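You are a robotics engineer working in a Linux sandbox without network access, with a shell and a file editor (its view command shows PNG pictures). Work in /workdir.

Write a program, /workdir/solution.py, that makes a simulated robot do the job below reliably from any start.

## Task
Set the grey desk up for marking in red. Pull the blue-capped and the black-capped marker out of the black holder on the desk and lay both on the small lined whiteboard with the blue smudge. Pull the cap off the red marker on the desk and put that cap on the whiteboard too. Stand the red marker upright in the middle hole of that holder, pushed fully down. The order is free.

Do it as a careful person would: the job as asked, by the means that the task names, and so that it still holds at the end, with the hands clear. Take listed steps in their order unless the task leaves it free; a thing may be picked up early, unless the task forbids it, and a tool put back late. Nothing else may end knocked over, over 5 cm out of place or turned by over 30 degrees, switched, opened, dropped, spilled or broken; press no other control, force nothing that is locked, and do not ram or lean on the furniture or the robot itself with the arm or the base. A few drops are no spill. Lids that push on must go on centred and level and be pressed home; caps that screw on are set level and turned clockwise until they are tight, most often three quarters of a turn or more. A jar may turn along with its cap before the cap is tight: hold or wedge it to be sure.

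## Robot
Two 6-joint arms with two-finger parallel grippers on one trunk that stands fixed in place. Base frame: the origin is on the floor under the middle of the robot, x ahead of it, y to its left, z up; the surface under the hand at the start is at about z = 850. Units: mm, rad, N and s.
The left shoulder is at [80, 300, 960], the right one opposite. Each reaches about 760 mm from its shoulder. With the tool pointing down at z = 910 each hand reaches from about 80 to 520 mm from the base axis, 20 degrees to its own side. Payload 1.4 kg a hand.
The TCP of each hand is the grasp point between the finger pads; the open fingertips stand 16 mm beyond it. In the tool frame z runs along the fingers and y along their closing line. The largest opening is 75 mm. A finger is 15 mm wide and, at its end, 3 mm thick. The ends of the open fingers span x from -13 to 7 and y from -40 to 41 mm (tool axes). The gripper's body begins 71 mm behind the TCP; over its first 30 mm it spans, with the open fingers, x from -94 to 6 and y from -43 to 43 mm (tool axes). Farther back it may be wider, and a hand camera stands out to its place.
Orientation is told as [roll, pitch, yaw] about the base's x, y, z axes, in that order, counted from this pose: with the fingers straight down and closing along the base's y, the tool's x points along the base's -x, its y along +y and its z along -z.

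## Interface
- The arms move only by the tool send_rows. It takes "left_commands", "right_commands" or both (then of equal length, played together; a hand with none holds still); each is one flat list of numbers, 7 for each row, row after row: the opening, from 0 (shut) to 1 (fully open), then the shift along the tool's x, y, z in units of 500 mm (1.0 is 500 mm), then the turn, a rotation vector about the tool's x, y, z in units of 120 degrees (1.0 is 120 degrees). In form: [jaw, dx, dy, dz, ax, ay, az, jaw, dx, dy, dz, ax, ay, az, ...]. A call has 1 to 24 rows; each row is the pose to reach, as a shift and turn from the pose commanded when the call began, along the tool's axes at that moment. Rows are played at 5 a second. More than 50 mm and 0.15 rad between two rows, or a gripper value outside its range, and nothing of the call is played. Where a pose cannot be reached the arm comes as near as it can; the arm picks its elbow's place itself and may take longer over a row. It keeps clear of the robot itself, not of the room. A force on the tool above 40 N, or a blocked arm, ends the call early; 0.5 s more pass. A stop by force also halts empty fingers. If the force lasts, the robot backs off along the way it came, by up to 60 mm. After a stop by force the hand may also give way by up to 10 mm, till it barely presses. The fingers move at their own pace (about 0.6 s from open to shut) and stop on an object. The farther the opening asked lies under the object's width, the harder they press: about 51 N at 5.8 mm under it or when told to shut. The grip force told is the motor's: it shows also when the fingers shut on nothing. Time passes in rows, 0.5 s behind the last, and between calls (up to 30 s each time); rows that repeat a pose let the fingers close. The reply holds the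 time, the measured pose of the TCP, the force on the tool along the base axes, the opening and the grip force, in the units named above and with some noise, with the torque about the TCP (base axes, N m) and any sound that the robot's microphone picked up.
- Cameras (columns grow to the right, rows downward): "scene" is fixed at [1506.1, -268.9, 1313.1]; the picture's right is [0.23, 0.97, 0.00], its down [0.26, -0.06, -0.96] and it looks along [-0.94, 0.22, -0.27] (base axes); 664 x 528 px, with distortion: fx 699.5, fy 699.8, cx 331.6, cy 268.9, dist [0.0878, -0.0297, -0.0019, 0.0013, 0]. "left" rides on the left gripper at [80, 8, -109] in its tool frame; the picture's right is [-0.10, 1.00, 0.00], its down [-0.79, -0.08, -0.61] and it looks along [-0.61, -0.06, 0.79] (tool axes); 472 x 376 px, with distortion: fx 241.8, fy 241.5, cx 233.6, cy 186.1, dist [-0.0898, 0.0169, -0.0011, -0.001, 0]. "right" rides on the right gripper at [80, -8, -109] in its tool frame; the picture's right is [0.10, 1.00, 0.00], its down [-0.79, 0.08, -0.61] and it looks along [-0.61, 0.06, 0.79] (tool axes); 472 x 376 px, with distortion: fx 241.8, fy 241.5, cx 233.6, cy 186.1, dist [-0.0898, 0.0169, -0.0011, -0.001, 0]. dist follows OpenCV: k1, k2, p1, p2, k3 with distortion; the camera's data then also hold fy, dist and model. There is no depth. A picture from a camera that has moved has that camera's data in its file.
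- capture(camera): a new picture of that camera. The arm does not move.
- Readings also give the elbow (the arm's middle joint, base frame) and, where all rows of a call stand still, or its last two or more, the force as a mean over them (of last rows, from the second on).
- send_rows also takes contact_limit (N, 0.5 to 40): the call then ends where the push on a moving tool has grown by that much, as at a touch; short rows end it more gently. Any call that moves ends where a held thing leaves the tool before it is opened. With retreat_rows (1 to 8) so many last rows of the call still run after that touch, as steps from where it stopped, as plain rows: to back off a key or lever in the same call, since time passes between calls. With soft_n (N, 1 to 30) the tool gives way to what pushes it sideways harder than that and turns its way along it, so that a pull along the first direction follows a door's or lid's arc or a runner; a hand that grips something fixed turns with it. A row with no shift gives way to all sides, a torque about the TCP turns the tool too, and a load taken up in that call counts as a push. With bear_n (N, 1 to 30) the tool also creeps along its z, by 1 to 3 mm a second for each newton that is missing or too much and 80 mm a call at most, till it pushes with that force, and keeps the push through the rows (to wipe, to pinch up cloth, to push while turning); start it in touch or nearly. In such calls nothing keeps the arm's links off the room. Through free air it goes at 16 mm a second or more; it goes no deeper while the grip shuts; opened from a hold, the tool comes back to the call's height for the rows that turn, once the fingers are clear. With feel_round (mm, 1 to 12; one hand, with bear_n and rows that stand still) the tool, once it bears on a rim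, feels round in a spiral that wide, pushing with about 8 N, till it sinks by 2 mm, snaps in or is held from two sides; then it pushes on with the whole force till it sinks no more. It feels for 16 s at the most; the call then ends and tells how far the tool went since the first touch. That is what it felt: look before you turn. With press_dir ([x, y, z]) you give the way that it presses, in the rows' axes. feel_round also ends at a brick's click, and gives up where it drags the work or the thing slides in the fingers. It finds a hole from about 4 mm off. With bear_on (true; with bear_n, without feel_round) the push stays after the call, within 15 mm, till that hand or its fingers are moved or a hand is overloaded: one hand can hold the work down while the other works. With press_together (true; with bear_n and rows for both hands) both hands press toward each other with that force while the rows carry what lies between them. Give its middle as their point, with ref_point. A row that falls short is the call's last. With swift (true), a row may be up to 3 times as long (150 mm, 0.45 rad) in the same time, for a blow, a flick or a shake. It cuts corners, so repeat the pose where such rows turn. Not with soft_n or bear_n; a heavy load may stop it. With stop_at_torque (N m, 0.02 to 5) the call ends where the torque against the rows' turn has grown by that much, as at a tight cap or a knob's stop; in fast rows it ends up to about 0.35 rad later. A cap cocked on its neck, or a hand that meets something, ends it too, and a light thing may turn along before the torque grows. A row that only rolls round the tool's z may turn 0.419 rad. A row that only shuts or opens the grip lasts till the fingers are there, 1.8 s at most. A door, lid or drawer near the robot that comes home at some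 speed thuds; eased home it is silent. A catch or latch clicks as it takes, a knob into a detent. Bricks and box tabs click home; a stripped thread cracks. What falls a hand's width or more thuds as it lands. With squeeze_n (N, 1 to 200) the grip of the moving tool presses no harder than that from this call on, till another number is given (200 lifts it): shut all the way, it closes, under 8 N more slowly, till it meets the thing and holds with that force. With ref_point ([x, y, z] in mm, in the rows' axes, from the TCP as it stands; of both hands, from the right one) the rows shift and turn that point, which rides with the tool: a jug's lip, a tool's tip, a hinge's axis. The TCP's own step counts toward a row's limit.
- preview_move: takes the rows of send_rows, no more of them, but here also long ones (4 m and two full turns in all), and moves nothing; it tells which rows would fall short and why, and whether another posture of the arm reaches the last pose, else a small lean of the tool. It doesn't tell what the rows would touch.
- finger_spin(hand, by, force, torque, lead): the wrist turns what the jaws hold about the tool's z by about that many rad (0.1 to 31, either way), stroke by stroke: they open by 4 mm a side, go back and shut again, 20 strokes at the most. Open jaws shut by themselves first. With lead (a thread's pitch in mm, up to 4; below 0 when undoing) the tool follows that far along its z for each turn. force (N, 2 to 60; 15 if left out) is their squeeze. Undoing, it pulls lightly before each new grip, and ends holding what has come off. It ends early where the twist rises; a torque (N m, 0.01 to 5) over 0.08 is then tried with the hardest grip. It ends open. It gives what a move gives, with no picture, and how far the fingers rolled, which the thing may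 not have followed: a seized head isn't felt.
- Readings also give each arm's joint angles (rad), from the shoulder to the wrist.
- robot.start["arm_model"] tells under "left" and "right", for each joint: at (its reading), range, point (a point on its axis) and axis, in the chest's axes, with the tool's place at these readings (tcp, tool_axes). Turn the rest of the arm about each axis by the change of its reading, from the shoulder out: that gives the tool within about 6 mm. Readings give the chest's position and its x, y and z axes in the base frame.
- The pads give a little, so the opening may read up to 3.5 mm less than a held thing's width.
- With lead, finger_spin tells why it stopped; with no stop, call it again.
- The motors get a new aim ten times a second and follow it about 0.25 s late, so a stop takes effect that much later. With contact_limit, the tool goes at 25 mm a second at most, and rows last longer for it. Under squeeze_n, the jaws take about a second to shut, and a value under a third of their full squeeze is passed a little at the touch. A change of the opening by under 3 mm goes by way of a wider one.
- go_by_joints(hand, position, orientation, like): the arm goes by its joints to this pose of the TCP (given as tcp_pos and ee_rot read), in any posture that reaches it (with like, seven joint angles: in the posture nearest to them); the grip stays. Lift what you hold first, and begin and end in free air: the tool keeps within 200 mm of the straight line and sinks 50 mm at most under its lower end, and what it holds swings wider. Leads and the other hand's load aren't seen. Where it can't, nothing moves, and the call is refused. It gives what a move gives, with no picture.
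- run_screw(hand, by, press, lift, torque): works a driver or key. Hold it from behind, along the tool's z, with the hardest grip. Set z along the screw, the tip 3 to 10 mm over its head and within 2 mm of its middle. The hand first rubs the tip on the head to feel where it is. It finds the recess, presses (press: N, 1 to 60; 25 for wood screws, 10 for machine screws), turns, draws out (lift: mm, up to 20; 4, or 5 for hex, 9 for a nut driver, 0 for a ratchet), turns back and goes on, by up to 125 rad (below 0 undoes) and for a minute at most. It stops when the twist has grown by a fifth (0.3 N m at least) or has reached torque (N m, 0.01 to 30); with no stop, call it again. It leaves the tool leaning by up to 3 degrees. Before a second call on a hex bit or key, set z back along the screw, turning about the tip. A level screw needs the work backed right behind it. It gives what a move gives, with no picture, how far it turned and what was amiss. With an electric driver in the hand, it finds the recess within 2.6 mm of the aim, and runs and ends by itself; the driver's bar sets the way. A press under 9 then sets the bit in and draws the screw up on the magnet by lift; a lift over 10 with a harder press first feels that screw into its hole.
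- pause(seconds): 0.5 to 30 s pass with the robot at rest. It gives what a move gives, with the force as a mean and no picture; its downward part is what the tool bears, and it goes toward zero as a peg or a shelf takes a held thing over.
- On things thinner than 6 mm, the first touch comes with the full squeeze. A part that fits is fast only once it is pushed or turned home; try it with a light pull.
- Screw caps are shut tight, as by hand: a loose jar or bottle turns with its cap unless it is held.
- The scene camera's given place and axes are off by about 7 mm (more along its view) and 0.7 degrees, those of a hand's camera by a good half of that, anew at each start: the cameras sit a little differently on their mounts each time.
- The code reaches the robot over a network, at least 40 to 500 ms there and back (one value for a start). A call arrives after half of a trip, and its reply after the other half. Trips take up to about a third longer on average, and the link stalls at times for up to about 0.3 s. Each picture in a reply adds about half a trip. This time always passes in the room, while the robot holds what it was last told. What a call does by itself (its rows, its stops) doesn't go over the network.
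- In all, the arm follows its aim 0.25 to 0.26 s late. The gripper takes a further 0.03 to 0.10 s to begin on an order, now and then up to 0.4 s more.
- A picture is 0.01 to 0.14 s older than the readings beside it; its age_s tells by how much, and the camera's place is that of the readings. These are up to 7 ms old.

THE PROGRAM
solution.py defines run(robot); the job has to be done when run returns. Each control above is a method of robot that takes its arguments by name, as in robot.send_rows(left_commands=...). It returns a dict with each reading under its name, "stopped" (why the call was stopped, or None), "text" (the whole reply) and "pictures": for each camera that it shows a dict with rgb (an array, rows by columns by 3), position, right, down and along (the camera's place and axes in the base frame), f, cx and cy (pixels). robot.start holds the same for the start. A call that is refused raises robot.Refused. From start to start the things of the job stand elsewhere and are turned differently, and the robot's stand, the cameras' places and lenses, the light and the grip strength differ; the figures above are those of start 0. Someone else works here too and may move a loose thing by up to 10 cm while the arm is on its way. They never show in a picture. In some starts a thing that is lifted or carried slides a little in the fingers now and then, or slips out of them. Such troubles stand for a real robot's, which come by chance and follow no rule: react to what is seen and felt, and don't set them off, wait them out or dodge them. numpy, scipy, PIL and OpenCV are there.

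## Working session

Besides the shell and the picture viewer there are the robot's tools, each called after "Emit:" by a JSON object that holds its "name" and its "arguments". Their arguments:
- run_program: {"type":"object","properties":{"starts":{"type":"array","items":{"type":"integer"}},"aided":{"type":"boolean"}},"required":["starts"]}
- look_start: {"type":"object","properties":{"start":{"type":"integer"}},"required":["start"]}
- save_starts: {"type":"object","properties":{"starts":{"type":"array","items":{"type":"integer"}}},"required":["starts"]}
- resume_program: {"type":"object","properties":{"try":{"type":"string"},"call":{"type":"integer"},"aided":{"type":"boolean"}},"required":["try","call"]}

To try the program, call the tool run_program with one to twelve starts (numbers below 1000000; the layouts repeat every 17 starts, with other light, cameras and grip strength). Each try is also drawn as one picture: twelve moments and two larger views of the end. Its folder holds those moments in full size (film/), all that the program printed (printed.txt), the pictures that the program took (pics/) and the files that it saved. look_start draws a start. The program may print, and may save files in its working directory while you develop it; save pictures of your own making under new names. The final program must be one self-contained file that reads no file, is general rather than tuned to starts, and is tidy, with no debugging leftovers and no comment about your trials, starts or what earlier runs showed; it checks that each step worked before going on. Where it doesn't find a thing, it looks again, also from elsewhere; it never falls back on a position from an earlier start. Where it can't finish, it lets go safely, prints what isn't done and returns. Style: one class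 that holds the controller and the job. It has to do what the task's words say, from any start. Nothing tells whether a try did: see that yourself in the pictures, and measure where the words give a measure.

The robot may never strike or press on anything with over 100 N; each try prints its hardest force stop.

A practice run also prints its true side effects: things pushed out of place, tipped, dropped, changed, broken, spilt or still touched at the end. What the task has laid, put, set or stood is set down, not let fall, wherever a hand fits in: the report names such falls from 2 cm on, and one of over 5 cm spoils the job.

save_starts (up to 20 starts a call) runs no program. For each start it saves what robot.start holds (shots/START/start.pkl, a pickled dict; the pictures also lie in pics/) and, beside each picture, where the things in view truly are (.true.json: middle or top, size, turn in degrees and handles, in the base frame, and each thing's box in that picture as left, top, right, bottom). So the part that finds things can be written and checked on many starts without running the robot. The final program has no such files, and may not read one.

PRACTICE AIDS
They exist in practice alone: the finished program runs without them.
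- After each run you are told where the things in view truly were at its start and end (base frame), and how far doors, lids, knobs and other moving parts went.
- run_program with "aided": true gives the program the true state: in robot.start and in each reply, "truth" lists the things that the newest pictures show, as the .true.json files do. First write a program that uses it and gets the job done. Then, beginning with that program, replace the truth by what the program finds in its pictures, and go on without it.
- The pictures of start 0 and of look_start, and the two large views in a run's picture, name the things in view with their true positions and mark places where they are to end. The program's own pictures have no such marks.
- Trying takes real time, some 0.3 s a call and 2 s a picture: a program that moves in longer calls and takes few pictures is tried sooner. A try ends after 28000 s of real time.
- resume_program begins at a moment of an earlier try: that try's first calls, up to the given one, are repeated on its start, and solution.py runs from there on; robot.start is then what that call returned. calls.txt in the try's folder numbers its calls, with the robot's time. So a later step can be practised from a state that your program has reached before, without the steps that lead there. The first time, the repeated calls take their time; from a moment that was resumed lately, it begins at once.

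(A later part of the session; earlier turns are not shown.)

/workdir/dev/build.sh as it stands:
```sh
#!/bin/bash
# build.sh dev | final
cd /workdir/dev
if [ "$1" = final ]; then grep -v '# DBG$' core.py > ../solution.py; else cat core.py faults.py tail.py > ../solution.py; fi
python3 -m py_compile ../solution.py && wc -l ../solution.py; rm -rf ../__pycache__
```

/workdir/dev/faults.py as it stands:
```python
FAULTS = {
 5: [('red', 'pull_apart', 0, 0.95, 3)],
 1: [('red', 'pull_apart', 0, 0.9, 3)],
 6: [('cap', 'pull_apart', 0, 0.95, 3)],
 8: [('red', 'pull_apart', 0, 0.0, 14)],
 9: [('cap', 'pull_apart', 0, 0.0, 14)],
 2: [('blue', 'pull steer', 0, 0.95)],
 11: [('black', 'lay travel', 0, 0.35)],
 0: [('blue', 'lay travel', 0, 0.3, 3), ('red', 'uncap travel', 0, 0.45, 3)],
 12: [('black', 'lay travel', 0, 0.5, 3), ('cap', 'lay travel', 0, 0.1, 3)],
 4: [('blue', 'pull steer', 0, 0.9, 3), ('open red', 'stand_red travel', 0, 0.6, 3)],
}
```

Emit:
{"name": "run_program", "arguments": {"starts": [238,239,240,242,243,244,246,247,249,250], "aided": true}}

```text
start 238: the program ran to its end; ended at 380 s after 252 calls; force stops 0; side effects: none; picture: runs/023_start238/film.png
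truly, at the start (base frame, mm): blue marker middle [600.0, -43.0, 948.0], turned -90.0 degrees; lap whiteboard middle [463.0, 185.0, 852.0], turned -92.0 degrees; black marker middle [600.0, -120.0, 948.0], turned -50.0 degrees; red marker middle [519.0, -134.0, 856.0], turned 0.0 degrees; lap whiteboard top [463.0, 185.0, 855.0], turned -92.0 degrees; desk marker holder second hole top [600.0, -81.0, 882.0], turned -90.0 degrees; marker cap middle [519.0, -78.0, 857.0], turned 0.0 degrees; marker cap middle [600.0, -120.0, 1004.0], turned -50.0 degrees; desk marker holder middle [600.0, -70.0, 881.0], turned -90.0 degrees; marker cap middle [600.0, -43.0, 1004.0], turned -90.0 degrees; board eraser middle [710.0, 65.0, 865.0], turned -6.0 degrees; board cleaner spray middle [720.0, 505.0, 962.0], turned 60.0 degrees
truly, at the end (base frame, mm): blue marker middle [463.0, 196.0, 861.0], turned 50.0 degrees; lap whiteboard middle [463.0, 185.0, 852.0], turned -92.0 degrees; black marker middle [494.0, 264.0, 861.0], turned -140.0 degrees; red marker middle [602.0, -80.0, 948.0], turned -80.0 degrees; lap whiteboard top [463.0, 185.0, 855.0], turned -92.0 degrees; desk marker holder second hole top [601.0, -81.0, 882.0], turned -90.0 degrees; marker cap middle [532.0, 222.0, 862.0], turned -139.0 degrees; marker cap middle [435.0, 144.0, 862.0], turned 40.0 degrees; marker cap middle [506.0, 159.0, 862.0], turned 50.0 degrees; desk marker holder middle [601.0, -70.0, 881.0], turned -90.0 degrees; board cleaner spray middle [720.0, 505.0, 962.0], turned 60.0 degrees; board eraser middle [710.0, 65.0, 865.0], turned -6.0 degrees; pendant reset key middle [752.0, -534.0, 897.0], slid to -0.0 (shut 0.0, open 2.0); teach pendant middle [799.0, -513.0, 881.0], turned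 -89.0 degrees; used paper cup middle [825.0, 510.0, 906.0], turned -90.0 degrees
truly, parts that move: board cleaner spray trigger turns from 0 (shut) to 20 (open) degrees: -0 at the start, -0 to -0 on the way, -0 at the end; pendant reset key slides from 0 (shut) to 2 (open) mm: -0 at the start, -0 to -0 on the way, -0 at the end; laptop space bar slides from 0 (shut) to 2 (open) mm: -0 at the start, -0 to -0 on the way, -0 at the end
   FAULT [37] blue lay travel 0 0.3
Could not lay blue on the whiteboard: blue slipped out of the fingers.
   FAULT [121] red uncap travel 0 0.45
   !! [121] heard: thud
Could not pull the cap off red: red slipped out of the fingers.
Could not pull the cap off red: red slipped out of the fingers.
Could not back off: the right hand cannot reach there.
   !! [203] heard: pop
The desk is set up.
calls 253 pictures 89 real s 915 cpu 56

start 239: the program ran to its end; ended at 362 s after 234 calls; force stops 0; side effects: none; picture: runs/023_start239/film.png
truly, at the start (base frame, mm): blue marker middle [600.0, -93.0, 948.0], turned -90.0 degrees; lap whiteboard middle [468.0, 86.0, 852.0], turned 2.0 degrees; black marker middle [600.0, -170.0, 948.0], turned -50.0 degrees; red marker middle [519.0, -184.0, 856.0], turned 0.0 degrees; lap whiteboard top [468.0, 86.0, 855.0], turned 2.0 degrees; desk marker holder second hole top [600.0, -131.0, 882.0], turned -90.0 degrees; marker cap middle [600.0, -170.0, 1004.0], turned -50.0 degrees; desk marker holder middle [600.0, -120.0, 881.0], turned -90.0 degrees; marker cap middle [600.0, -93.0, 1004.0], turned -90.0 degrees; board cleaner spray middle [720.0, 455.0, 962.0], turned 60.0 degrees; board eraser middle [710.0, 15.0, 865.0], turned -6.0 degrees
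truly, at the end (base frame, mm): blue marker middle [465.0, 89.0, 861.0], turned 151.0 degrees; lap whiteboard middle [468.0, 86.0, 852.0], turned 2.0 degrees; black marker middle [406.0, 88.0, 861.0], turned 153.0 degrees; red marker middle [602.0, -131.0, 948.0], turned -141.0 degrees; lap whiteboard top [468.0, 86.0, 855.0], turned 2.0 degrees; desk marker holder second hole top [600.0, -131.0, 882.0], turned -90.0 degrees; marker cap middle [367.0, 126.0, 862.0], turned 151.0 degrees; desk marker holder middle [600.0, -120.0, 881.0], turned -90.0 degrees; marker cap middle [438.0, 40.0, 862.0], turned 151.0 degrees; marker cap middle [378.0, 39.0, 862.0], turned 153.0 degrees; board cleaner spray middle [720.0, 455.0, 962.0], turned 60.0 degrees; board eraser middle [710.0, 15.0, 865.0], turned -6.0 degrees; pendant reset key middle [752.0, -584.0, 897.0], slid to -0.0 (shut 0.0, open 2.0)
truly, parts that move: board cleaner spray trigger turns from 0 (shut) to 20 (open) degrees: -0 at the start, -0 to -0 on the way, -0 at the end; pendant reset key slides from 0 (shut) to 2 (open) mm: -0 at the start, -0 to -0 on the way, -0 at the end; laptop space bar slides from 0 (shut) to 2 (open) mm: -0 at the start, -0 to -0 on the way, -0 at the end
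   FAULT [105] red pull_apart 0 0.9
   !! [105] heard: pop, thud
Could not pull the cap off red: red slipped out of the fingers.
Could not stand red in the middle hole: red is not where it was seen.
The desk is set up.
calls 235 pictures 85 real s 780 cpu 53

start 240: the program ran to its end; ended at 216 s after 157 calls; force stops 0; side effects: none; picture: runs/023_start240/film.png
truly, at the start (base frame, mm): blue marker middle [550.0, -43.0, 948.0], turned -90.0 degrees; lap whiteboard middle [442.0, 252.0, 852.0], turned 2.0 degrees; black marker middle [550.0, -120.0, 948.0], turned -50.0 degrees; red marker middle [469.0, -134.0, 856.0], turned 0.0 degrees; lap whiteboard top [442.0, 252.0, 855.0], turned 2.0 degrees; desk marker holder second hole top [550.0, -81.0, 882.0], turned -90.0 degrees; marker cap middle [469.0, -78.0, 857.0], turned 0.0 degrees; marker cap middle [550.0, -120.0, 1004.0], turned -50.0 degrees; desk marker holder middle [550.0, -70.0, 881.0], turned -90.0 degrees; marker cap middle [550.0, -43.0, 1004.0], turned -90.0 degrees; board cleaner spray middle [670.0, 505.0, 962.0], turned 60.0 degrees; board eraser middle [660.0, 65.0, 865.0], turned -6.0 degrees; pendant reset key middle [702.0, -534.0, 897.0], slid to -0.0 (shut 0.0, open 2.0); teach pendant middle [749.0, -513.0, 881.0], turned -89.0 degrees; used paper cup middle [775.0, 510.0, 906.0], turned -90.0 degrees
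truly, at the end (base frame, mm): blue marker middle [432.0, 240.0, 861.0], turned -28.0 degrees; lap whiteboard middle [442.0, 252.0, 852.0], turned 2.0 degrees; black marker middle [506.0, 232.0, 861.0], turned 147.0 degrees; red marker middle [551.0, -80.0, 948.0], turned -129.0 degrees; lap whiteboard top [442.0, 252.0, 855.0], turned 2.0 degrees; desk marker holder second hole top [550.0, -81.0, 882.0], turned -90.0 degrees; marker cap middle [459.0, 290.0, 862.0], turned -28.0 degrees; marker cap middle [396.0, 276.0, 862.0], turned -69.0 degrees; marker cap middle [534.0, 281.0, 862.0], turned 147.0 degrees; desk marker holder middle [550.0, -70.0, 881.0], turned -90.0 degrees; board cleaner spray trigger middle [655.0, 478.0, 1030.0], turned to -0.0 degrees (shut 0.0, open 20.0); board cleaner spray middle [670.0, 505.0, 962.0], turned 60.0 degrees; board eraser middle [660.0, 65.0, 865.0], turned -6.0 degrees; pendant reset key middle [702.0, -534.0, 897.0], slid to -0.0 (shut 0.0, open 2.0); teach pendant middle [749.0, -513.0, 881.0], turned -89.0 degrees; used paper cup middle [775.0, 510.0, 906.0], turned -90.0 degrees
truly, parts that move: pendant reset key slides from 0 (shut) to 2 (open) mm: -0 at the start, -0 to -0 on the way, -0 at the end; board cleaner spray trigger turns from 0 (shut) to 20 (open) degrees: -0 at the start, -0 to -0 on the way, -0 at the end; laptop space bar slides from 0 (shut) to 2 (open) mm: -0 at the start, -0 to -0 on the way, -0 at the end
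   FAULT [33] blue pull steer 0 0.95
   !! [106] heard: pop
The desk is set up.
calls 158 pictures 61 real s 577 cpu 32

start 242: the program ran to its end; ended at 339 s after 217 calls; force stops 0; side effects: none; picture: runs/023_start242/film.png
truly, at the start (base frame, mm): blue marker middle [600.0, -43.0, 948.0], turned -90.0 degrees; lap whiteboard middle [466.0, 182.0, 852.0], turned 0.0 degrees; black marker middle [600.0, -120.0, 948.0], turned -50.0 degrees; red marker middle [519.0, -134.0, 856.0], turned 0.0 degrees; lap whiteboard top [466.0, 182.0, 855.0], turned 0.0 degrees; desk marker holder second hole top [600.0, -81.0, 882.0], turned -90.0 degrees; marker cap middle [519.0, -78.0, 857.0], turned 0.0 degrees; marker cap middle [600.0, -120.0, 1004.0], turned -50.0 degrees; desk marker holder middle [600.0, -70.0, 881.0], turned -90.0 degrees; marker cap middle [600.0, -43.0, 1004.0], turned -90.0 degrees; board cleaner spray middle [720.0, 505.0, 962.0], turned 60.0 degrees; board eraser middle [710.0, 65.0, 865.0], turned -6.0 degrees; pendant reset key middle [752.0, -534.0, 897.0], slid to -0.0 (shut 0.0, open 2.0)
truly, at the end (base frame, mm): blue marker middle [470.0, 189.0, 861.0], turned 150.0 degrees; lap whiteboard middle [465.0, 182.0, 852.0], turned 0.0 degrees; black marker middle [408.0, 178.0, 861.0], turned -28.0 degrees; red marker middle [601.0, -80.0, 948.0], turned -136.0 degrees; lap whiteboard top [465.0, 182.0, 855.0], turned 0.0 degrees; desk marker holder second hole top [600.0, -81.0, 882.0], turned -90.0 degrees; marker cap middle [436.0, 227.0, 862.0], turned -28.0 degrees; marker cap middle [441.0, 140.0, 862.0], turned 150.0 degrees; marker cap middle [497.0, 139.0, 862.0], turned 150.0 degrees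; desk marker holder middle [600.0, -70.0, 881.0], turned -90.0 degrees; board cleaner spray middle [720.0, 505.0, 962.0], turned 60.0 degrees; board eraser middle [710.0, 65.0, 865.0], turned -6.0 degrees; pendant reset key middle [752.0, -534.0, 897.0], slid to -0.0 (shut 0.0, open 2.0); teach pendant middle [799.0, -513.0, 881.0], turned -89.0 degrees; used paper cup middle [825.0, 510.0, 906.0], turned -90.0 degrees
truly, parts that move: pendant reset key slides from 0 (shut) to 2 (open) mm: -0 at the start, -0 to -0 on the way, -0 at the end; board cleaner spray trigger turns from 0 (shut) to 20 (open) degrees: -0 at the start, -0 to -0 on the way, -0 at the end; laptop space bar slides from 0 (shut) to 2 (open) mm: -0 at the start, -0 to -0 on the way, -0 at the end
   FAULT [34] blue pull steer 0 0.9
   !! [107] heard: pop
   FAULT [126] open red stand_red travel 0 0.6
Could not stand red in the middle hole: red slipped out of the fingers.
The desk is set up.
calls 218 pictures 79 real s 793 cpu 44

start 243: the program ran to its end; ended at 292 s after 207 calls; force stops 0; side effects: none; picture: runs/023_start243/film.png
truly, at the start (base frame, mm): blue marker middle [550.0, -43.0, 948.0], turned -90.0 degrees; lap whiteboard middle [471.0, 255.0, 852.0], turned 176.0 degrees; black marker middle [550.0, -120.0, 948.0], turned -50.0 degrees; red marker middle [469.0, -134.0, 856.0], turned 0.0 degrees; lap whiteboard top [471.0, 255.0, 855.0], turned 176.0 degrees; desk marker holder second hole top [550.0, -81.0, 882.0], turned -90.0 degrees; marker cap middle [469.0, -78.0, 857.0], turned 0.0 degrees; marker cap middle [550.0, -120.0, 1004.0], turned -50.0 degrees; desk marker holder middle [550.0, -70.0, 881.0], turned -90.0 degrees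; marker cap middle [550.0, -43.0, 1004.0], turned -90.0 degrees; board cleaner spray middle [670.0, 505.0, 962.0], turned 60.0 degrees; board eraser middle [660.0, 65.0, 865.0], turned -6.0 degrees; pendant reset key middle [702.0, -534.0, 897.0], slid to -0.0 (shut 0.0, open 2.0); teach pendant middle [749.0, -513.0, 881.0], turned -89.0 degrees; used paper cup middle [775.0, 510.0, 906.0], turned -90.0 degrees
truly, at the end (base frame, mm): blue marker middle [451.0, 250.0, 861.0], turned -40.0 degrees; lap whiteboard middle [470.0, 255.0, 852.0], turned 176.0 degrees; black marker middle [532.0, 256.0, 861.0], turned 162.0 degrees; red marker middle [552.0, -81.0, 948.0], turned -53.0 degrees; lap whiteboard top [470.0, 255.0, 855.0], turned 176.0 degrees; desk marker holder second hole top [550.0, -81.0, 882.0], turned -90.0 degrees; marker cap middle [413.0, 298.0, 862.0], turned 100.0 degrees; marker cap middle [487.0, 293.0, 862.0], turned -40.0 degrees; marker cap middle [514.0, 203.0, 862.0], turned 162.0 degrees; desk marker holder middle [550.0, -70.0, 881.0], turned -90.0 degrees; board cleaner spray trigger middle [655.0, 478.0, 1030.0], turned to -0.0 degrees (shut 0.0, open 20.0); board cleaner spray middle [670.0, 505.0, 962.0], turned 60.0 degrees; board eraser middle [660.0, 65.0, 865.0], turned -6.0 degrees; pendant reset key middle [702.0, -534.0, 897.0], slid to -0.0 (shut 0.0, open 2.0); teach pendant middle [749.0, -513.0, 881.0], turned -89.0 degrees; used paper cup middle [775.0, 510.0, 906.0], turned -90.0 degrees
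truly, parts that move: pendant reset key slides from 0 (shut) to 2 (open) mm: -0 at the start, -0 to -0 on the way, -0 at the end; board cleaner spray trigger turns from 0 (shut) to 20 (open) degrees: -0 at the start, -0 to -0 on the way, -0 at the end; laptop space bar slides from 0 (shut) to 2 (open) mm: -0 at the start, -0 to -0 on the way, -0 at the end
   FAULT [104] red pull_apart 0 0.95
   !! [104] heard: pop
Could not pull the cap off red: red slipped out of the fingers.
The desk is set up.
calls 208 pictures 77 real s 670 cpu 44

start 244: the program ran to its end; ended at 300 s after 177 calls; force stops 0; side effects: none; picture: runs/023_start244/film.png
truly, at the start (base frame, mm): blue marker middle [550.0, -43.0, 948.0], turned -90.0 degrees; lap whiteboard middle [465.0, 188.0, 852.0], turned -93.0 degrees; black marker middle [550.0, -120.0, 948.0], turned -50.0 degrees; red marker middle [469.0, -134.0, 856.0], turned 0.0 degrees; lap whiteboard top [465.0, 188.0, 855.0], turned -93.0 degrees; desk marker holder second hole top [550.0, -81.0, 882.0], turned -90.0 degrees; marker cap middle [469.0, -78.0, 857.0], turned 0.0 degrees; marker cap middle [550.0, -120.0, 1004.0], turned -50.0 degrees; desk marker holder middle [550.0, -70.0, 881.0], turned -90.0 degrees; marker cap middle [550.0, -43.0, 1004.0], turned -90.0 degrees; board cleaner spray middle [670.0, 505.0, 962.0], turned 60.0 degrees; board eraser middle [660.0, 65.0, 865.0], turned -6.0 degrees; pendant reset key middle [702.0, -534.0, 897.0], slid to -0.0 (shut 0.0, open 2.0); teach pendant middle [749.0, -513.0, 881.0], turned -89.0 degrees; used paper cup middle [775.0, 510.0, 906.0], turned -90.0 degrees
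truly, at the end (base frame, mm): blue marker middle [465.0, 193.0, 861.0], turned 161.0 degrees; lap whiteboard middle [464.0, 188.0, 852.0], turned -93.0 degrees; black marker middle [416.0, 215.0, 861.0], turned -16.0 degrees; red marker middle [552.0, -79.0, 948.0], turned -111.0 degrees; lap whiteboard top [464.0, 188.0, 855.0], turned -93.0 degrees; desk marker holder second hole top [551.0, -81.0, 882.0], turned -90.0 degrees; marker cap middle [435.0, 268.0, 862.0], turned -16.0 degrees; marker cap middle [446.0, 140.0, 862.0], turned 161.0 degrees; marker cap middle [494.0, 116.0, 862.0], turned 170.0 degrees; desk marker holder middle [550.0, -70.0, 881.0], turned -90.0 degrees; board cleaner spray middle [670.0, 505.0, 962.0], turned 60.0 degrees; board eraser middle [660.0, 65.0, 865.0], turned -6.0 degrees; pendant reset key middle [702.0, -534.0, 897.0], slid to -0.0 (shut 0.0, open 2.0); teach pendant middle [749.0, -513.0, 881.0], turned -89.0 degrees; used paper cup middle [775.0, 510.0, 906.0], turned -90.0 degrees
truly, parts that move: pendant reset key slides from 0 (shut) to 2 (open) mm: -0 at the start, -0 to -0 on the way, -0 at the end; board cleaner spray trigger turns from 0 (shut) to 20 (open) degrees: -0 at the start, -0 to -0 on the way, -0 at the end; laptop space bar slides from 0 (shut) to 2 (open) mm: -0 at the start, -0 to -0 on the way, -0 at the end
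   FAULT [106] cap pull_apart 0 0.95
   !! [106] heard: pop, thud, thud
Could not pull the cap off red: cap slipped out of the fingers.
The desk is set up.
calls 178 pictures 67 real s 712 cpu 33

start 246: the program ran to its end; ended at 338 s after 204 calls; force stops 0; side effects: none; picture: runs/023_start246/film.png
truly, at the start (base frame, mm): blue marker middle [600.0, -93.0, 948.0], turned -90.0 degrees; lap whiteboard middle [471.0, 176.0, 852.0], turned 104.0 degrees; black marker middle [600.0, -170.0, 948.0], turned -50.0 degrees; red marker middle [519.0, -184.0, 856.0], turned 0.0 degrees; lap whiteboard top [471.0, 176.0, 855.0], turned 104.0 degrees; desk marker holder second hole top [600.0, -131.0, 882.0], turned -90.0 degrees; marker cap middle [519.0, -128.0, 857.0], turned 0.0 degrees; marker cap middle [600.0, -170.0, 1004.0], turned -50.0 degrees; desk marker holder middle [600.0, -120.0, 881.0], turned -90.0 degrees; marker cap middle [600.0, -93.0, 1004.0], turned -90.0 degrees; board cleaner spray middle [720.0, 455.0, 962.0], turned 60.0 degrees; board eraser middle [710.0, 15.0, 865.0], turned -6.0 degrees
truly, at the end (base frame, mm): blue marker middle [459.0, 165.0, 861.0], turned -9.0 degrees; lap whiteboard middle [471.0, 176.0, 852.0], turned 104.0 degrees; black marker middle [526.0, 155.0, 861.0], turned 171.0 degrees; red marker middle [602.0, -130.0, 948.0], turned 11.0 degrees; lap whiteboard top [471.0, 176.0, 855.0], turned 104.0 degrees; desk marker holder second hole top [600.0, -131.0, 882.0], turned -90.0 degrees; marker cap middle [412.0, 234.0, 862.0], turned 21.0 degrees; marker cap middle [468.0, 220.0, 862.0], turned -9.0 degrees; marker cap middle [518.0, 99.0, 862.0], turned 171.0 degrees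; desk marker holder middle [600.0, -120.0, 881.0], turned -90.0 degrees; board cleaner spray trigger middle [705.0, 428.0, 1030.0], turned to -0.0 degrees (shut 0.0, open 20.0); board cleaner spray middle [720.0, 455.0, 962.0], turned 60.0 degrees; board eraser middle [710.0, 15.0, 865.0], turned -6.0 degrees; used paper cup middle [825.0, 460.0, 906.0], turned -90.0 degrees; pendant reset key middle [752.0, -584.0, 897.0], slid to -0.0 (shut 0.0, open 2.0)
truly, parts that move: board cleaner spray trigger turns from 0 (shut) to 20 (open) degrees: -0 at the start, -0 to -0 on the way, -0 at the end; pendant reset key slides from 0 (shut) to 2 (open) mm: -0 at the start, -0 to -0 on the way, -0 at the end; laptop space bar slides from 0 (shut) to 2 (open) mm: -0 at the start, -0 to -0 on the way, -0 at the end
   FAULT [108] red pull_apart 0 0.0
Could not pull the cap off red: red slipped out of the fingers.
   !! [153] heard: pop
The desk is set up.
calls 205 pictures 74 real s 834 cpu 37

start 247: the program ran to its end; ended at 297 s after 170 calls; force stops 0; side effects: none; picture: runs/023_start247/film.png
truly, at the start (base frame, mm): blue marker middle [550.0, -43.0, 948.0], turned -90.0 degrees; lap whiteboard middle [458.0, 159.0, 852.0], turned -90.0 degrees; black marker middle [550.0, -120.0, 948.0], turned -50.0 degrees; red marker middle [469.0, -134.0, 856.0], turned 0.0 degrees; lap whiteboard top [458.0, 159.0, 855.0], turned -90.0 degrees; desk marker holder second hole top [550.0, -81.0, 882.0], turned -90.0 degrees; marker cap middle [469.0, -78.0, 857.0], turned 0.0 degrees; marker cap middle [550.0, -120.0, 1004.0], turned -50.0 degrees; desk marker holder middle [550.0, -70.0, 881.0], turned -90.0 degrees; marker cap middle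 [550.0, -43.0, 1004.0], turned -90.0 degrees; board cleaner spray middle [670.0, 505.0, 962.0], turned 60.0 degrees; board eraser middle [660.0, 65.0, 865.0], turned -6.0 degrees; pendant reset key middle [702.0, -534.0, 897.0], slid to -0.0 (shut 0.0, open 2.0); teach pendant middle [749.0, -513.0, 881.0], turned -89.0 degrees; used paper cup middle [775.0, 510.0, 906.0], turned -90.0 degrees
truly, at the end (base frame, mm): blue marker middle [459.0, 166.0, 861.0], turned 163.0 degrees; lap whiteboard middle [457.0, 159.0, 852.0], turned -90.0 degrees; black marker middle [429.0, 186.0, 861.0], turned -178.0 degrees; red marker middle [552.0, -79.0, 948.0], turned -109.0 degrees; lap whiteboard top [457.0, 159.0, 855.0], turned -90.0 degrees; desk marker holder second hole top [550.0, -81.0, 882.0], turned -90.0 degrees; marker cap middle [428.0, 130.0, 862.0], turned -178.0 degrees; marker cap middle [442.0, 112.0, 862.0], turned 163.0 degrees; marker cap middle [539.0, 116.0, 862.0], turned 160.0 degrees; desk marker holder middle [550.0, -70.0, 881.0], turned -90.0 degrees; board eraser middle [660.0, 65.0, 865.0], turned -6.0 degrees; pendant reset key middle [702.0, -534.0, 897.0], slid to -0.0 (shut 0.0, open 2.0); teach pendant middle [749.0, -513.0, 881.0], turned -89.0 degrees; used paper cup middle [775.0, 510.0, 906.0], turned -90.0 degrees
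truly, parts that move: pendant reset key slides from 0 (shut) to 2 (open) mm: -0 at the start, -0 to -0 on the way, -0 at the end; board cleaner spray trigger turns from 0 (shut) to 20 (open) degrees: -0 at the start, -0 to -0 on the way, -0 at the end; laptop space bar slides from 0 (shut) to 2 (open) mm: -0 at the start, -0 to -0 on the way, -0 at the end
   FAULT [104] cap pull_apart 0 0.0
Could not pull the cap off red: cap slipped out of the fingers.
   !! [119] heard: pop
The desk is set up.
calls 171 pictures 66 real s 744 cpu 35

start 249: the program ran to its end; ended at 262 s after 194 calls; force stops 0; side effects: none; picture: runs/023_start249/film.png
truly, at the start (base frame, mm): blue marker middle [600.0, -43.0, 948.0], turned -90.0 degrees; lap whiteboard middle [470.0, 229.0, 852.0], turned 94.0 degrees; black marker middle [600.0, -120.0, 948.0], turned -50.0 degrees; red marker middle [519.0, -134.0, 856.0], turned 0.0 degrees; lap whiteboard top [470.0, 229.0, 855.0], turned 94.0 degrees; desk marker holder second hole top [600.0, -81.0, 882.0], turned -90.0 degrees; marker cap middle [519.0, -78.0, 857.0], turned 0.0 degrees; marker cap middle [600.0, -120.0, 1004.0], turned -50.0 degrees; desk marker holder middle [600.0, -70.0, 881.0], turned -90.0 degrees; marker cap middle [600.0, -43.0, 1004.0], turned -90.0 degrees; board eraser middle [710.0, 65.0, 865.0], turned -6.0 degrees; board cleaner spray middle [720.0, 505.0, 962.0], turned 60.0 degrees; pendant reset key middle [752.0, -534.0, 897.0], slid to -0.0 (shut 0.0, open 2.0)
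truly, at the end (base frame, mm): blue marker middle [453.0, 234.0, 861.0], turned -179.0 degrees; lap whiteboard middle [470.0, 229.0, 852.0], turned 94.0 degrees; black marker middle [515.0, 224.0, 861.0], turned 8.0 degrees; red marker middle [601.0, -82.0, 948.0], turned -101.0 degrees; lap whiteboard top [470.0, 229.0, 855.0], turned 94.0 degrees; desk marker holder second hole top [600.0, -81.0, 882.0], turned -90.0 degrees; marker cap middle [406.0, 273.0, 862.0], turned 0.0 degrees; marker cap middle [453.0, 178.0, 862.0], turned -179.0 degrees; marker cap middle [525.0, 168.0, 862.0], turned 8.0 degrees; desk marker holder middle [600.0, -70.0, 881.0], turned -90.0 degrees; board cleaner spray trigger middle [705.0, 478.0, 1030.0], turned to -0.0 degrees (shut 0.0, open 20.0); board cleaner spray middle [720.0, 505.0, 962.0], turned 60.0 degrees; board eraser middle [710.0, 65.0, 865.0], turned -6.0 degrees; pendant reset key middle [752.0, -534.0, 897.0], slid to -0.0 (shut 0.0, open 2.0); teach pendant middle [799.0, -513.0, 881.0], turned -89.0 degrees
truly, parts that move: pendant reset key slides from 0 (shut) to 2 (open) mm: -0 at the start, -0 to -0 on the way, -0 at the end; board cleaner spray trigger turns from 0 (shut) to 20 (open) degrees: -0 at the start, -0 to -0 on the way, -0 at the end; laptop space bar slides from 0 (shut) to 2 (open) mm: -0 at the start, -0 to -0 on the way, -0 at the end
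   FAULT [67] black lay travel 0 0.35
Could not lay black on the whiteboard: black slipped out of the fingers.
   !! [134] heard: pop
The desk is set up.
calls 195 pictures 73 real s 711 cpu 40

start 250: the program ran to its end; ended at 355 s after 194 calls; force stops 0; side effects: none; picture: runs/023_start250/film.png
truly, at the start (base frame, mm): blue marker middle [600.0, -43.0, 948.0], turned -90.0 degrees; lap whiteboard middle [467.0, 208.0, 852.0], turned -71.0 degrees; black marker middle [600.0, -120.0, 948.0], turned -50.0 degrees; red marker middle [519.0, -134.0, 856.0], turned 0.0 degrees; lap whiteboard top [467.0, 208.0, 855.0], turned -71.0 degrees; desk marker holder second hole top [600.0, -81.0, 882.0], turned -90.0 degrees; marker cap middle [519.0, -78.0, 857.0], turned 0.0 degrees; marker cap middle [600.0, -120.0, 1004.0], turned -50.0 degrees; desk marker holder middle [600.0, -70.0, 881.0], turned -90.0 degrees; marker cap middle [600.0, -43.0, 1004.0], turned -90.0 degrees; board eraser middle [710.0, 65.0, 865.0], turned -6.0 degrees; board cleaner spray middle [720.0, 505.0, 962.0], turned 60.0 degrees; pendant reset key middle [752.0, -534.0, 897.0], slid to -0.0 (shut 0.0, open 2.0)
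truly, at the end (base frame, mm): blue marker middle [462.0, 196.0, 861.0], turned -10.0 degrees; lap whiteboard middle [467.0, 208.0, 852.0], turned -71.0 degrees; black marker middle [519.0, 186.0, 861.0], turned 169.0 degrees; red marker middle [605.0, -81.0, 948.0], turned -111.0 degrees; lap whiteboard top [467.0, 208.0, 855.0], turned -71.0 degrees; desk marker holder second hole top [603.0, -80.0, 882.0], turned -88.0 degrees; marker cap middle [472.0, 252.0, 862.0], turned -10.0 degrees; marker cap middle [530.0, 241.0, 862.0], turned 169.0 degrees; marker cap middle [539.0, 161.0, 875.0], turned -40.0 degrees; desk marker holder middle [603.0, -69.0, 881.0], turned -88.0 degrees; board cleaner spray trigger middle [705.0, 478.0, 1030.0], turned to -0.0 degrees (shut 0.0, open 20.0); board cleaner spray middle [720.0, 505.0, 962.0], turned 60.0 degrees; board eraser middle [710.0, 65.0, 865.0], turned -6.0 degrees; pendant reset key middle [752.0, -534.0, 897.0], slid to -0.0 (shut 0.0, open 2.0); teach pendant middle [799.0, -513.0, 881.0], turned -89.0 degrees; used paper cup middle [825.0, 510.0, 906.0], turned -90.0 degrees
truly, parts that move: pendant reset key slides from 0 (shut) to 2 (open) mm: -0 at the start, -0 to -0 on the way, -0 at the end; board cleaner spray trigger turns from 0 (shut) to 20 (open) degrees: -0 at the start, -0 to -0 on the way, -0 at the end; laptop space bar slides from 0 (shut) to 2 (open) mm: -0 at the start, -0 to -0 on the way, -0 at the end
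   FAULT [68] black lay travel 0 0.5
Could not lay black on the whiteboard: black slipped out of the fingers.
   !! [133] heard: pop
   FAULT [138] cap lay travel 0 0.1
   !! [138] heard: thud
Could not lay cap on the whiteboard: cap slipped out of the fingers.
Could not lay cap on the whiteboard: red is not where it was seen.
The desk is set up.
calls 195 pictures 77 real s 799 cpu 49
```

```bash
cd /workdir/runs; echo ---238; awk '/FAULT \[121\]/{f=1} f' 023_start238/debug.txt | cut -c1-170 | grep -v "holder 0\|lying red 0.[0-7]" | head -48; echo ---250; awk '/FAULT \[138\]/{f=1} f' 023_start250/debug.txt | cut -c1-170 | grep "cap\|Could\|close_in" | head -20
```

```text
---238
   FAULT [121] red uncap travel 0 0.45
   !! [121] heard: thud
        T red marker [521.0, -47.0, 856.0] yaw 170.0 tilt 89
Could not pull the cap off red: red slipped out of the fingers.
[123] steer right [ 431.95  -55.92 1105.09] err [2.87 0.86 4.56] 0.00
[123] ===== pull the cap off red
[125] standing red [-38.5   0.   38.5]
[127] travel right [ 383.25  -52.62 1027.22] err [-1.7  -1.24  1.21] route 51 155.20 182.76
[128] lying red 1.00 0.80 [526.51 -43.42 853.66] [0.16 0.99 0.04] 0 False
[128] lying red 0.95 0.60 [508.18 -49.04 879.83] [-0.24  0.83  0.5 ] -29 False
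[130] travel right [502.94 -29.57 902.03] err [-0.02  2.18 -0.62] route 0 24.81 50.02
[131] close_in red 1.00 0.71 [518.41 -38.34 858.26] [0.19 0.98 0.04] skew [-0.01 -0.07 -0.  ]
[132] steer right [509.45 -30.83 877.68] err [-2.43  0.25 -1.32] 0.03
[133] close_in red 1.00 0.65 [520.08 -41.79 859.9 ] [ 0.2   0.98 -0.01] skew [3.66 2.09 0.54]
[134] steer right [513.7  -34.98 874.87] err [ 2.81 -1.07  1.04] 0.01
[135] steer right [513.7  -34.98 874.87] err [1.66 0.18 1.2 ] 0.02
[137] steer right [513.7  -34.98 874.87] err [-0.87  0.69  1.43] 0.01
[139] steer right [511.38 -35.34 873.37] err [-1.01 -0.82  3.61] 0.00
[140] steer right [511.38 -35.34 869.37] err [-1.57 -1.63  4.29] 0.00
[141] steer right [511.38 -35.34 865.37] err [-1.55 -1.42  8.26] 0.00
        T red marker [519.0, -47.0, 856.0] yaw 172.0 tilt 89
        T red marker [516.0, -48.0, 856.0] yaw -13.0 tilt 89
Could not pull the cap off red: red slipped out of the fingers.
Could not back off: the right hand cannot reach there.
[144] ===== pull the cap off red
[146] standing red [-38.5   0.   38.5]
[148] travel right [ 423.86  -70.16 1027.22] err [-1.21 -0.31 -2.55] route 2 17.12 38.90
[149] lying red 0.97 0.72 [521.81 -46.14 852.97] [0.18 0.98 0.04] 0 False
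[149] lying red 0.90 0.60 [510.85 -52.03 874.81] [-0.17  0.84  0.52] -29 False
[151] travel right [499.95 -41.23 903.29] err [-0.93  0.14  0.72] route 0 26.07 52.13
[152] close_in red 0.98 0.63 [515.65 -38.93 856.68] [0.19 0.98 0.05] skew [ 0.14 -0.08  0.  ]
[153] steer right [507.24 -35.21 876.89] err [ 1.03 -0.36  2.23] 0.01
[154] close_in red 0.98 0.59 [515.79 -39.24 857.56] [0.19 0.98 0.04] skew [0.21 0.35 0.15]
[155] steer right [509.5  -35.65 873.22] err [-1.03 -0.88  1.34] 0.00
[157] steer right [508.75 -36.34 870.39] err [1.48 0.44 2.31] 0.02
[158] steer right [508.75 -36.34 866.39] err [1.12 0.65 6.05] 0.00
        T red marker [503.0, -48.0, 881.0] yaw -13.0 tilt 90
[160] steer right [495.09 -34.38 902.71] err [ 1.38 -0.42 -5.08] 0.03
[161] grip red 0.96 0.65 0.64 [ 4.67 -0.6  13.78] [-1.   -0.01  0.02] was [ 3.  0. 10.] [-1. -0. -0.] slid [ 4.65 -0.62 13.91] [-1.   -0.01  0.02]
[162] grip red 0.96 0.65 0.66 [ 4.66 -0.7  13.91] [-1.   -0.01  0.02] was [ 4.67 -0.   13.78] [-1.   -0.    0.02] slid [ 4.65 -0.69 13.94] [-1.   -0.01  0.02]
        T red marker [423.0, -70.0, 890.0] yaw 29.0 tilt 91
[163] travel right [415.49 -57.57 905.27] err [-2.66 -2.5   0.39] route 2 24.08 63.45
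[164] grip red 0.96 0.70 0.70 [ 4.88 -0.31 13.78] [-1.   -0.    0.02] was [ 4.66 -0.   13.91] [-1.   -0.    0.02] slid [ 4.88 -0.28 13.78] [-1.   -0.    0.02]
        T red marker [428.0, -65.0, 871.0] yaw 29.0 tilt 91
[165] steer right [415.76 -57.18 884.21] err [2.05 2.07 1.65] 0.00
        T red marker [428.0, -65.0, 867.0] yaw 29.0 tilt 91
[166] steer right [417.81 -55.12 881.86] err [-0.11  0.09  0.01] 0.02
        T red marker [428.0, -65.0, 863.0] yaw 29.0 tilt 91
---250
   FAULT [138] cap lay travel 0 0.1
        T marker cap [539.0, 161.0, 875.0] yaw -40.0 tilt 0
Could not lay cap on the whiteboard: cap slipped out of the fingers.
[140] ===== lay cap on the whiteboard
[146] lying cap 0.93 0.76 [585.38 144.92 856.52] [ 0.93 -0.36 -0.02] 0 False
[146] lying cap 0.00 0.00 [ 613.51 -100.17  918.5 ] [-0.85  0.52  0.  ] 0 True
[149] close_in red 0.99 0.52 [565.59 146.24 861.07] [ 0.89 -0.45 -0.02] skew [ 0.01  0.12 -0.02]
[151] close_in red 0.90 0.37 [593.1  128.71 860.36] [ 0.87 -0.5  -0.02] skew [ 0.05 -0.31 -0.05]
Could not lay cap on the whiteboard: red is not where it was seen.
[152] ===== lay cap on the whiteboard
[158] lying cap 1.00 0.67 [564.37 155.68 853.98] [ 0.97 -0.25 -0.02] 0 False
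[158] lying cap 0.00 0.00 [ 613.67 -100.2   918.5 ] [-0.85  0.52  0.  ] 0 True
[193] lying cap 1.00 0.72 [548.47 160.45 861.6 ] [ 0.94 -0.34  0.02] 0 False
[193] lying cap 0.00 0.00 [616.64 -99.7  918.5 ] [-0.85  0.52  0.  ] 0 True
```

View /workdir/runs/023_start250/film.png

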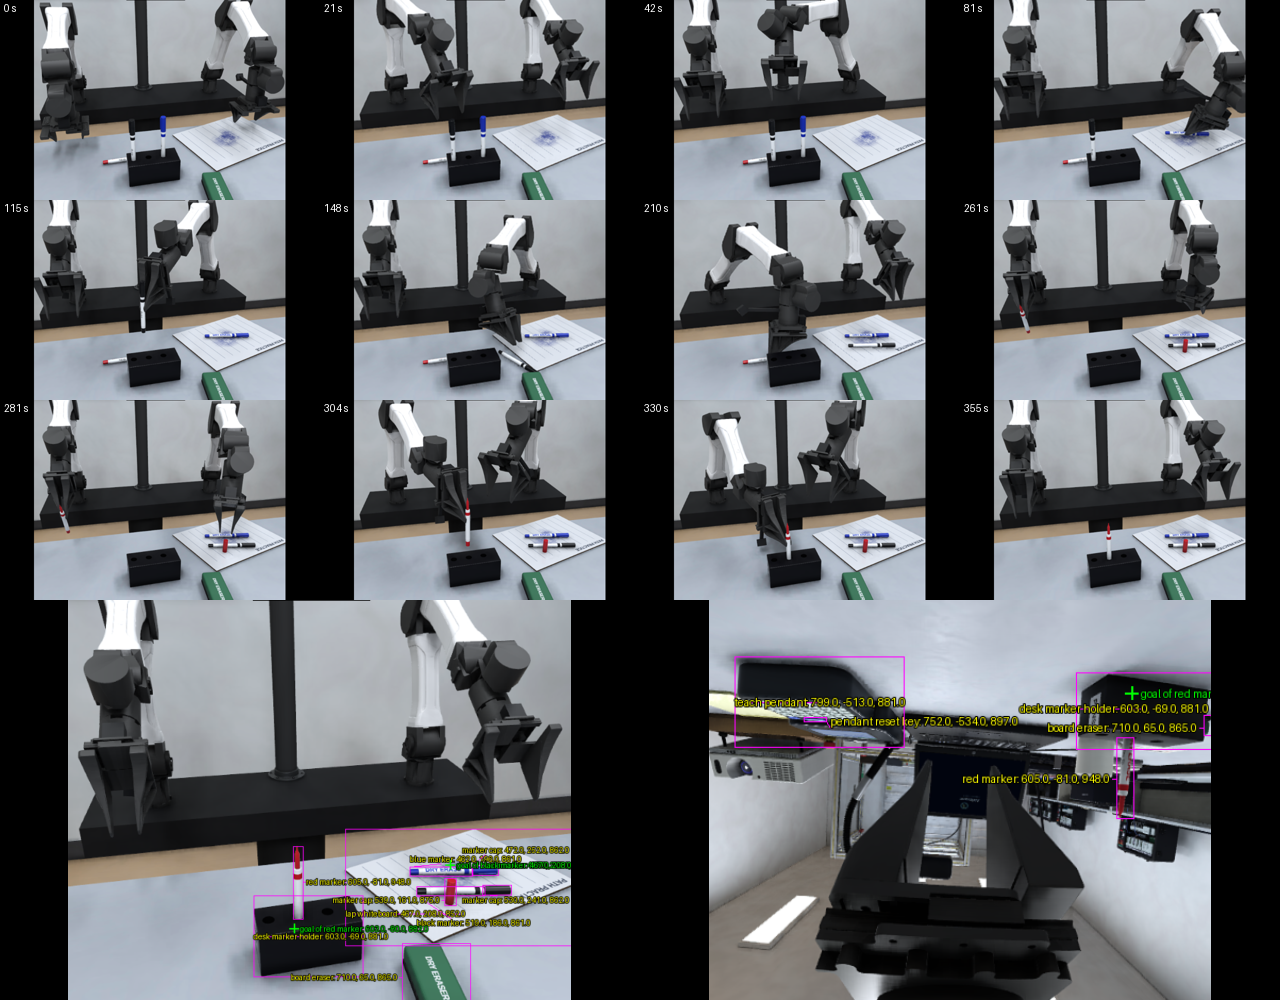

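```bash
cd /workdir/dev && cp core.py core_v9.py && ./build.sh final && cd .. && grep -n -i "dbg\|debug\|truth\|pickle\|open(\|todo\|trial\|start [0-9]\|layout" solution.py; echo "--- classes"; grep -n "^class " solution.py; echo "--- long lines"; awk 'length>120{print FILENAME":"FNR": "length}' solution.py; echo "--- unused"; python3 - <<'E'
import ast,re,collections
src=open('/workdir/solution.py').read(); T=ast.parse(src)
names=collections.Counter(re.findall(r'[A-Za-z_]\w*',src))
for n in ast.walk(T):
    if isinstance(n,(ast.FunctionDef,ast.ClassDef)) and names[n.name]<2 and n.name!='__init__': print('def',n.name)
    if isinstance(n,(ast.Import,ast.ImportFrom)):
        for a in n.names:
            if names[a.asname or a.name]<2: print('import',a.name)
for n in T.body:
    if isinstance(n,ast.Assign):
        for x in ast.walk(n.targets[0]):
            if isinstance(x,ast.Name) and names[x.id]<2: print('const',x.id)
for f in ast.walk(T):
    if isinstance(f,ast.FunctionDef):
        st={x.id for x in ast.walk(f) if isinstance(x,ast.Name) and isinstance(x.ctx,ast.Store)}|{a.arg for a in f.args.args}
        ld={x.id for x in ast.walk(f) if isinstance(x,ast.Name) and isinstance(x.ctx,ast.Load)}
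        u=st-ld-{'_','self'}
        if u: print('local',f.name,u)
attrs=collections.Counter((x.attr,type(x.ctx).__name__) for x in ast.walk(T) if isinstance(x,ast.Attribute))
print([a for a,c in attrs if c=='Store' and not attrs[(a,'Load')]])
E
grep -n "#" solution.py | grep -v "# ---"
```

```text
1405 ../solution.py
--- classes
562:class DeskSetter:
--- long lines
solution.py:176: 123
solution.py:183: 121
solution.py:294: 121
solution.py:656: 122
solution.py:683: 123
solution.py:765: 125
solution.py:774: 122
solution.py:814: 136
solution.py:915: 127
solution.py:1041: 122
solution.py:1159: 121
--- unused
[]
22:# The arms: the joints that move, their dead band (rad) and their stiffness (N mm / rad).
28:# The gripper in the tool frame: a finger's outline and root (y from its inner face), the palm, the rest.
36:# A marker, along its axis from the tail.
41:# The holder, about the mouth of its middle hole, and the whiteboard, about the middle of its top.
518:# The things that stand level. A fit may be right above the merit `fair` and is right above `sure`.
```

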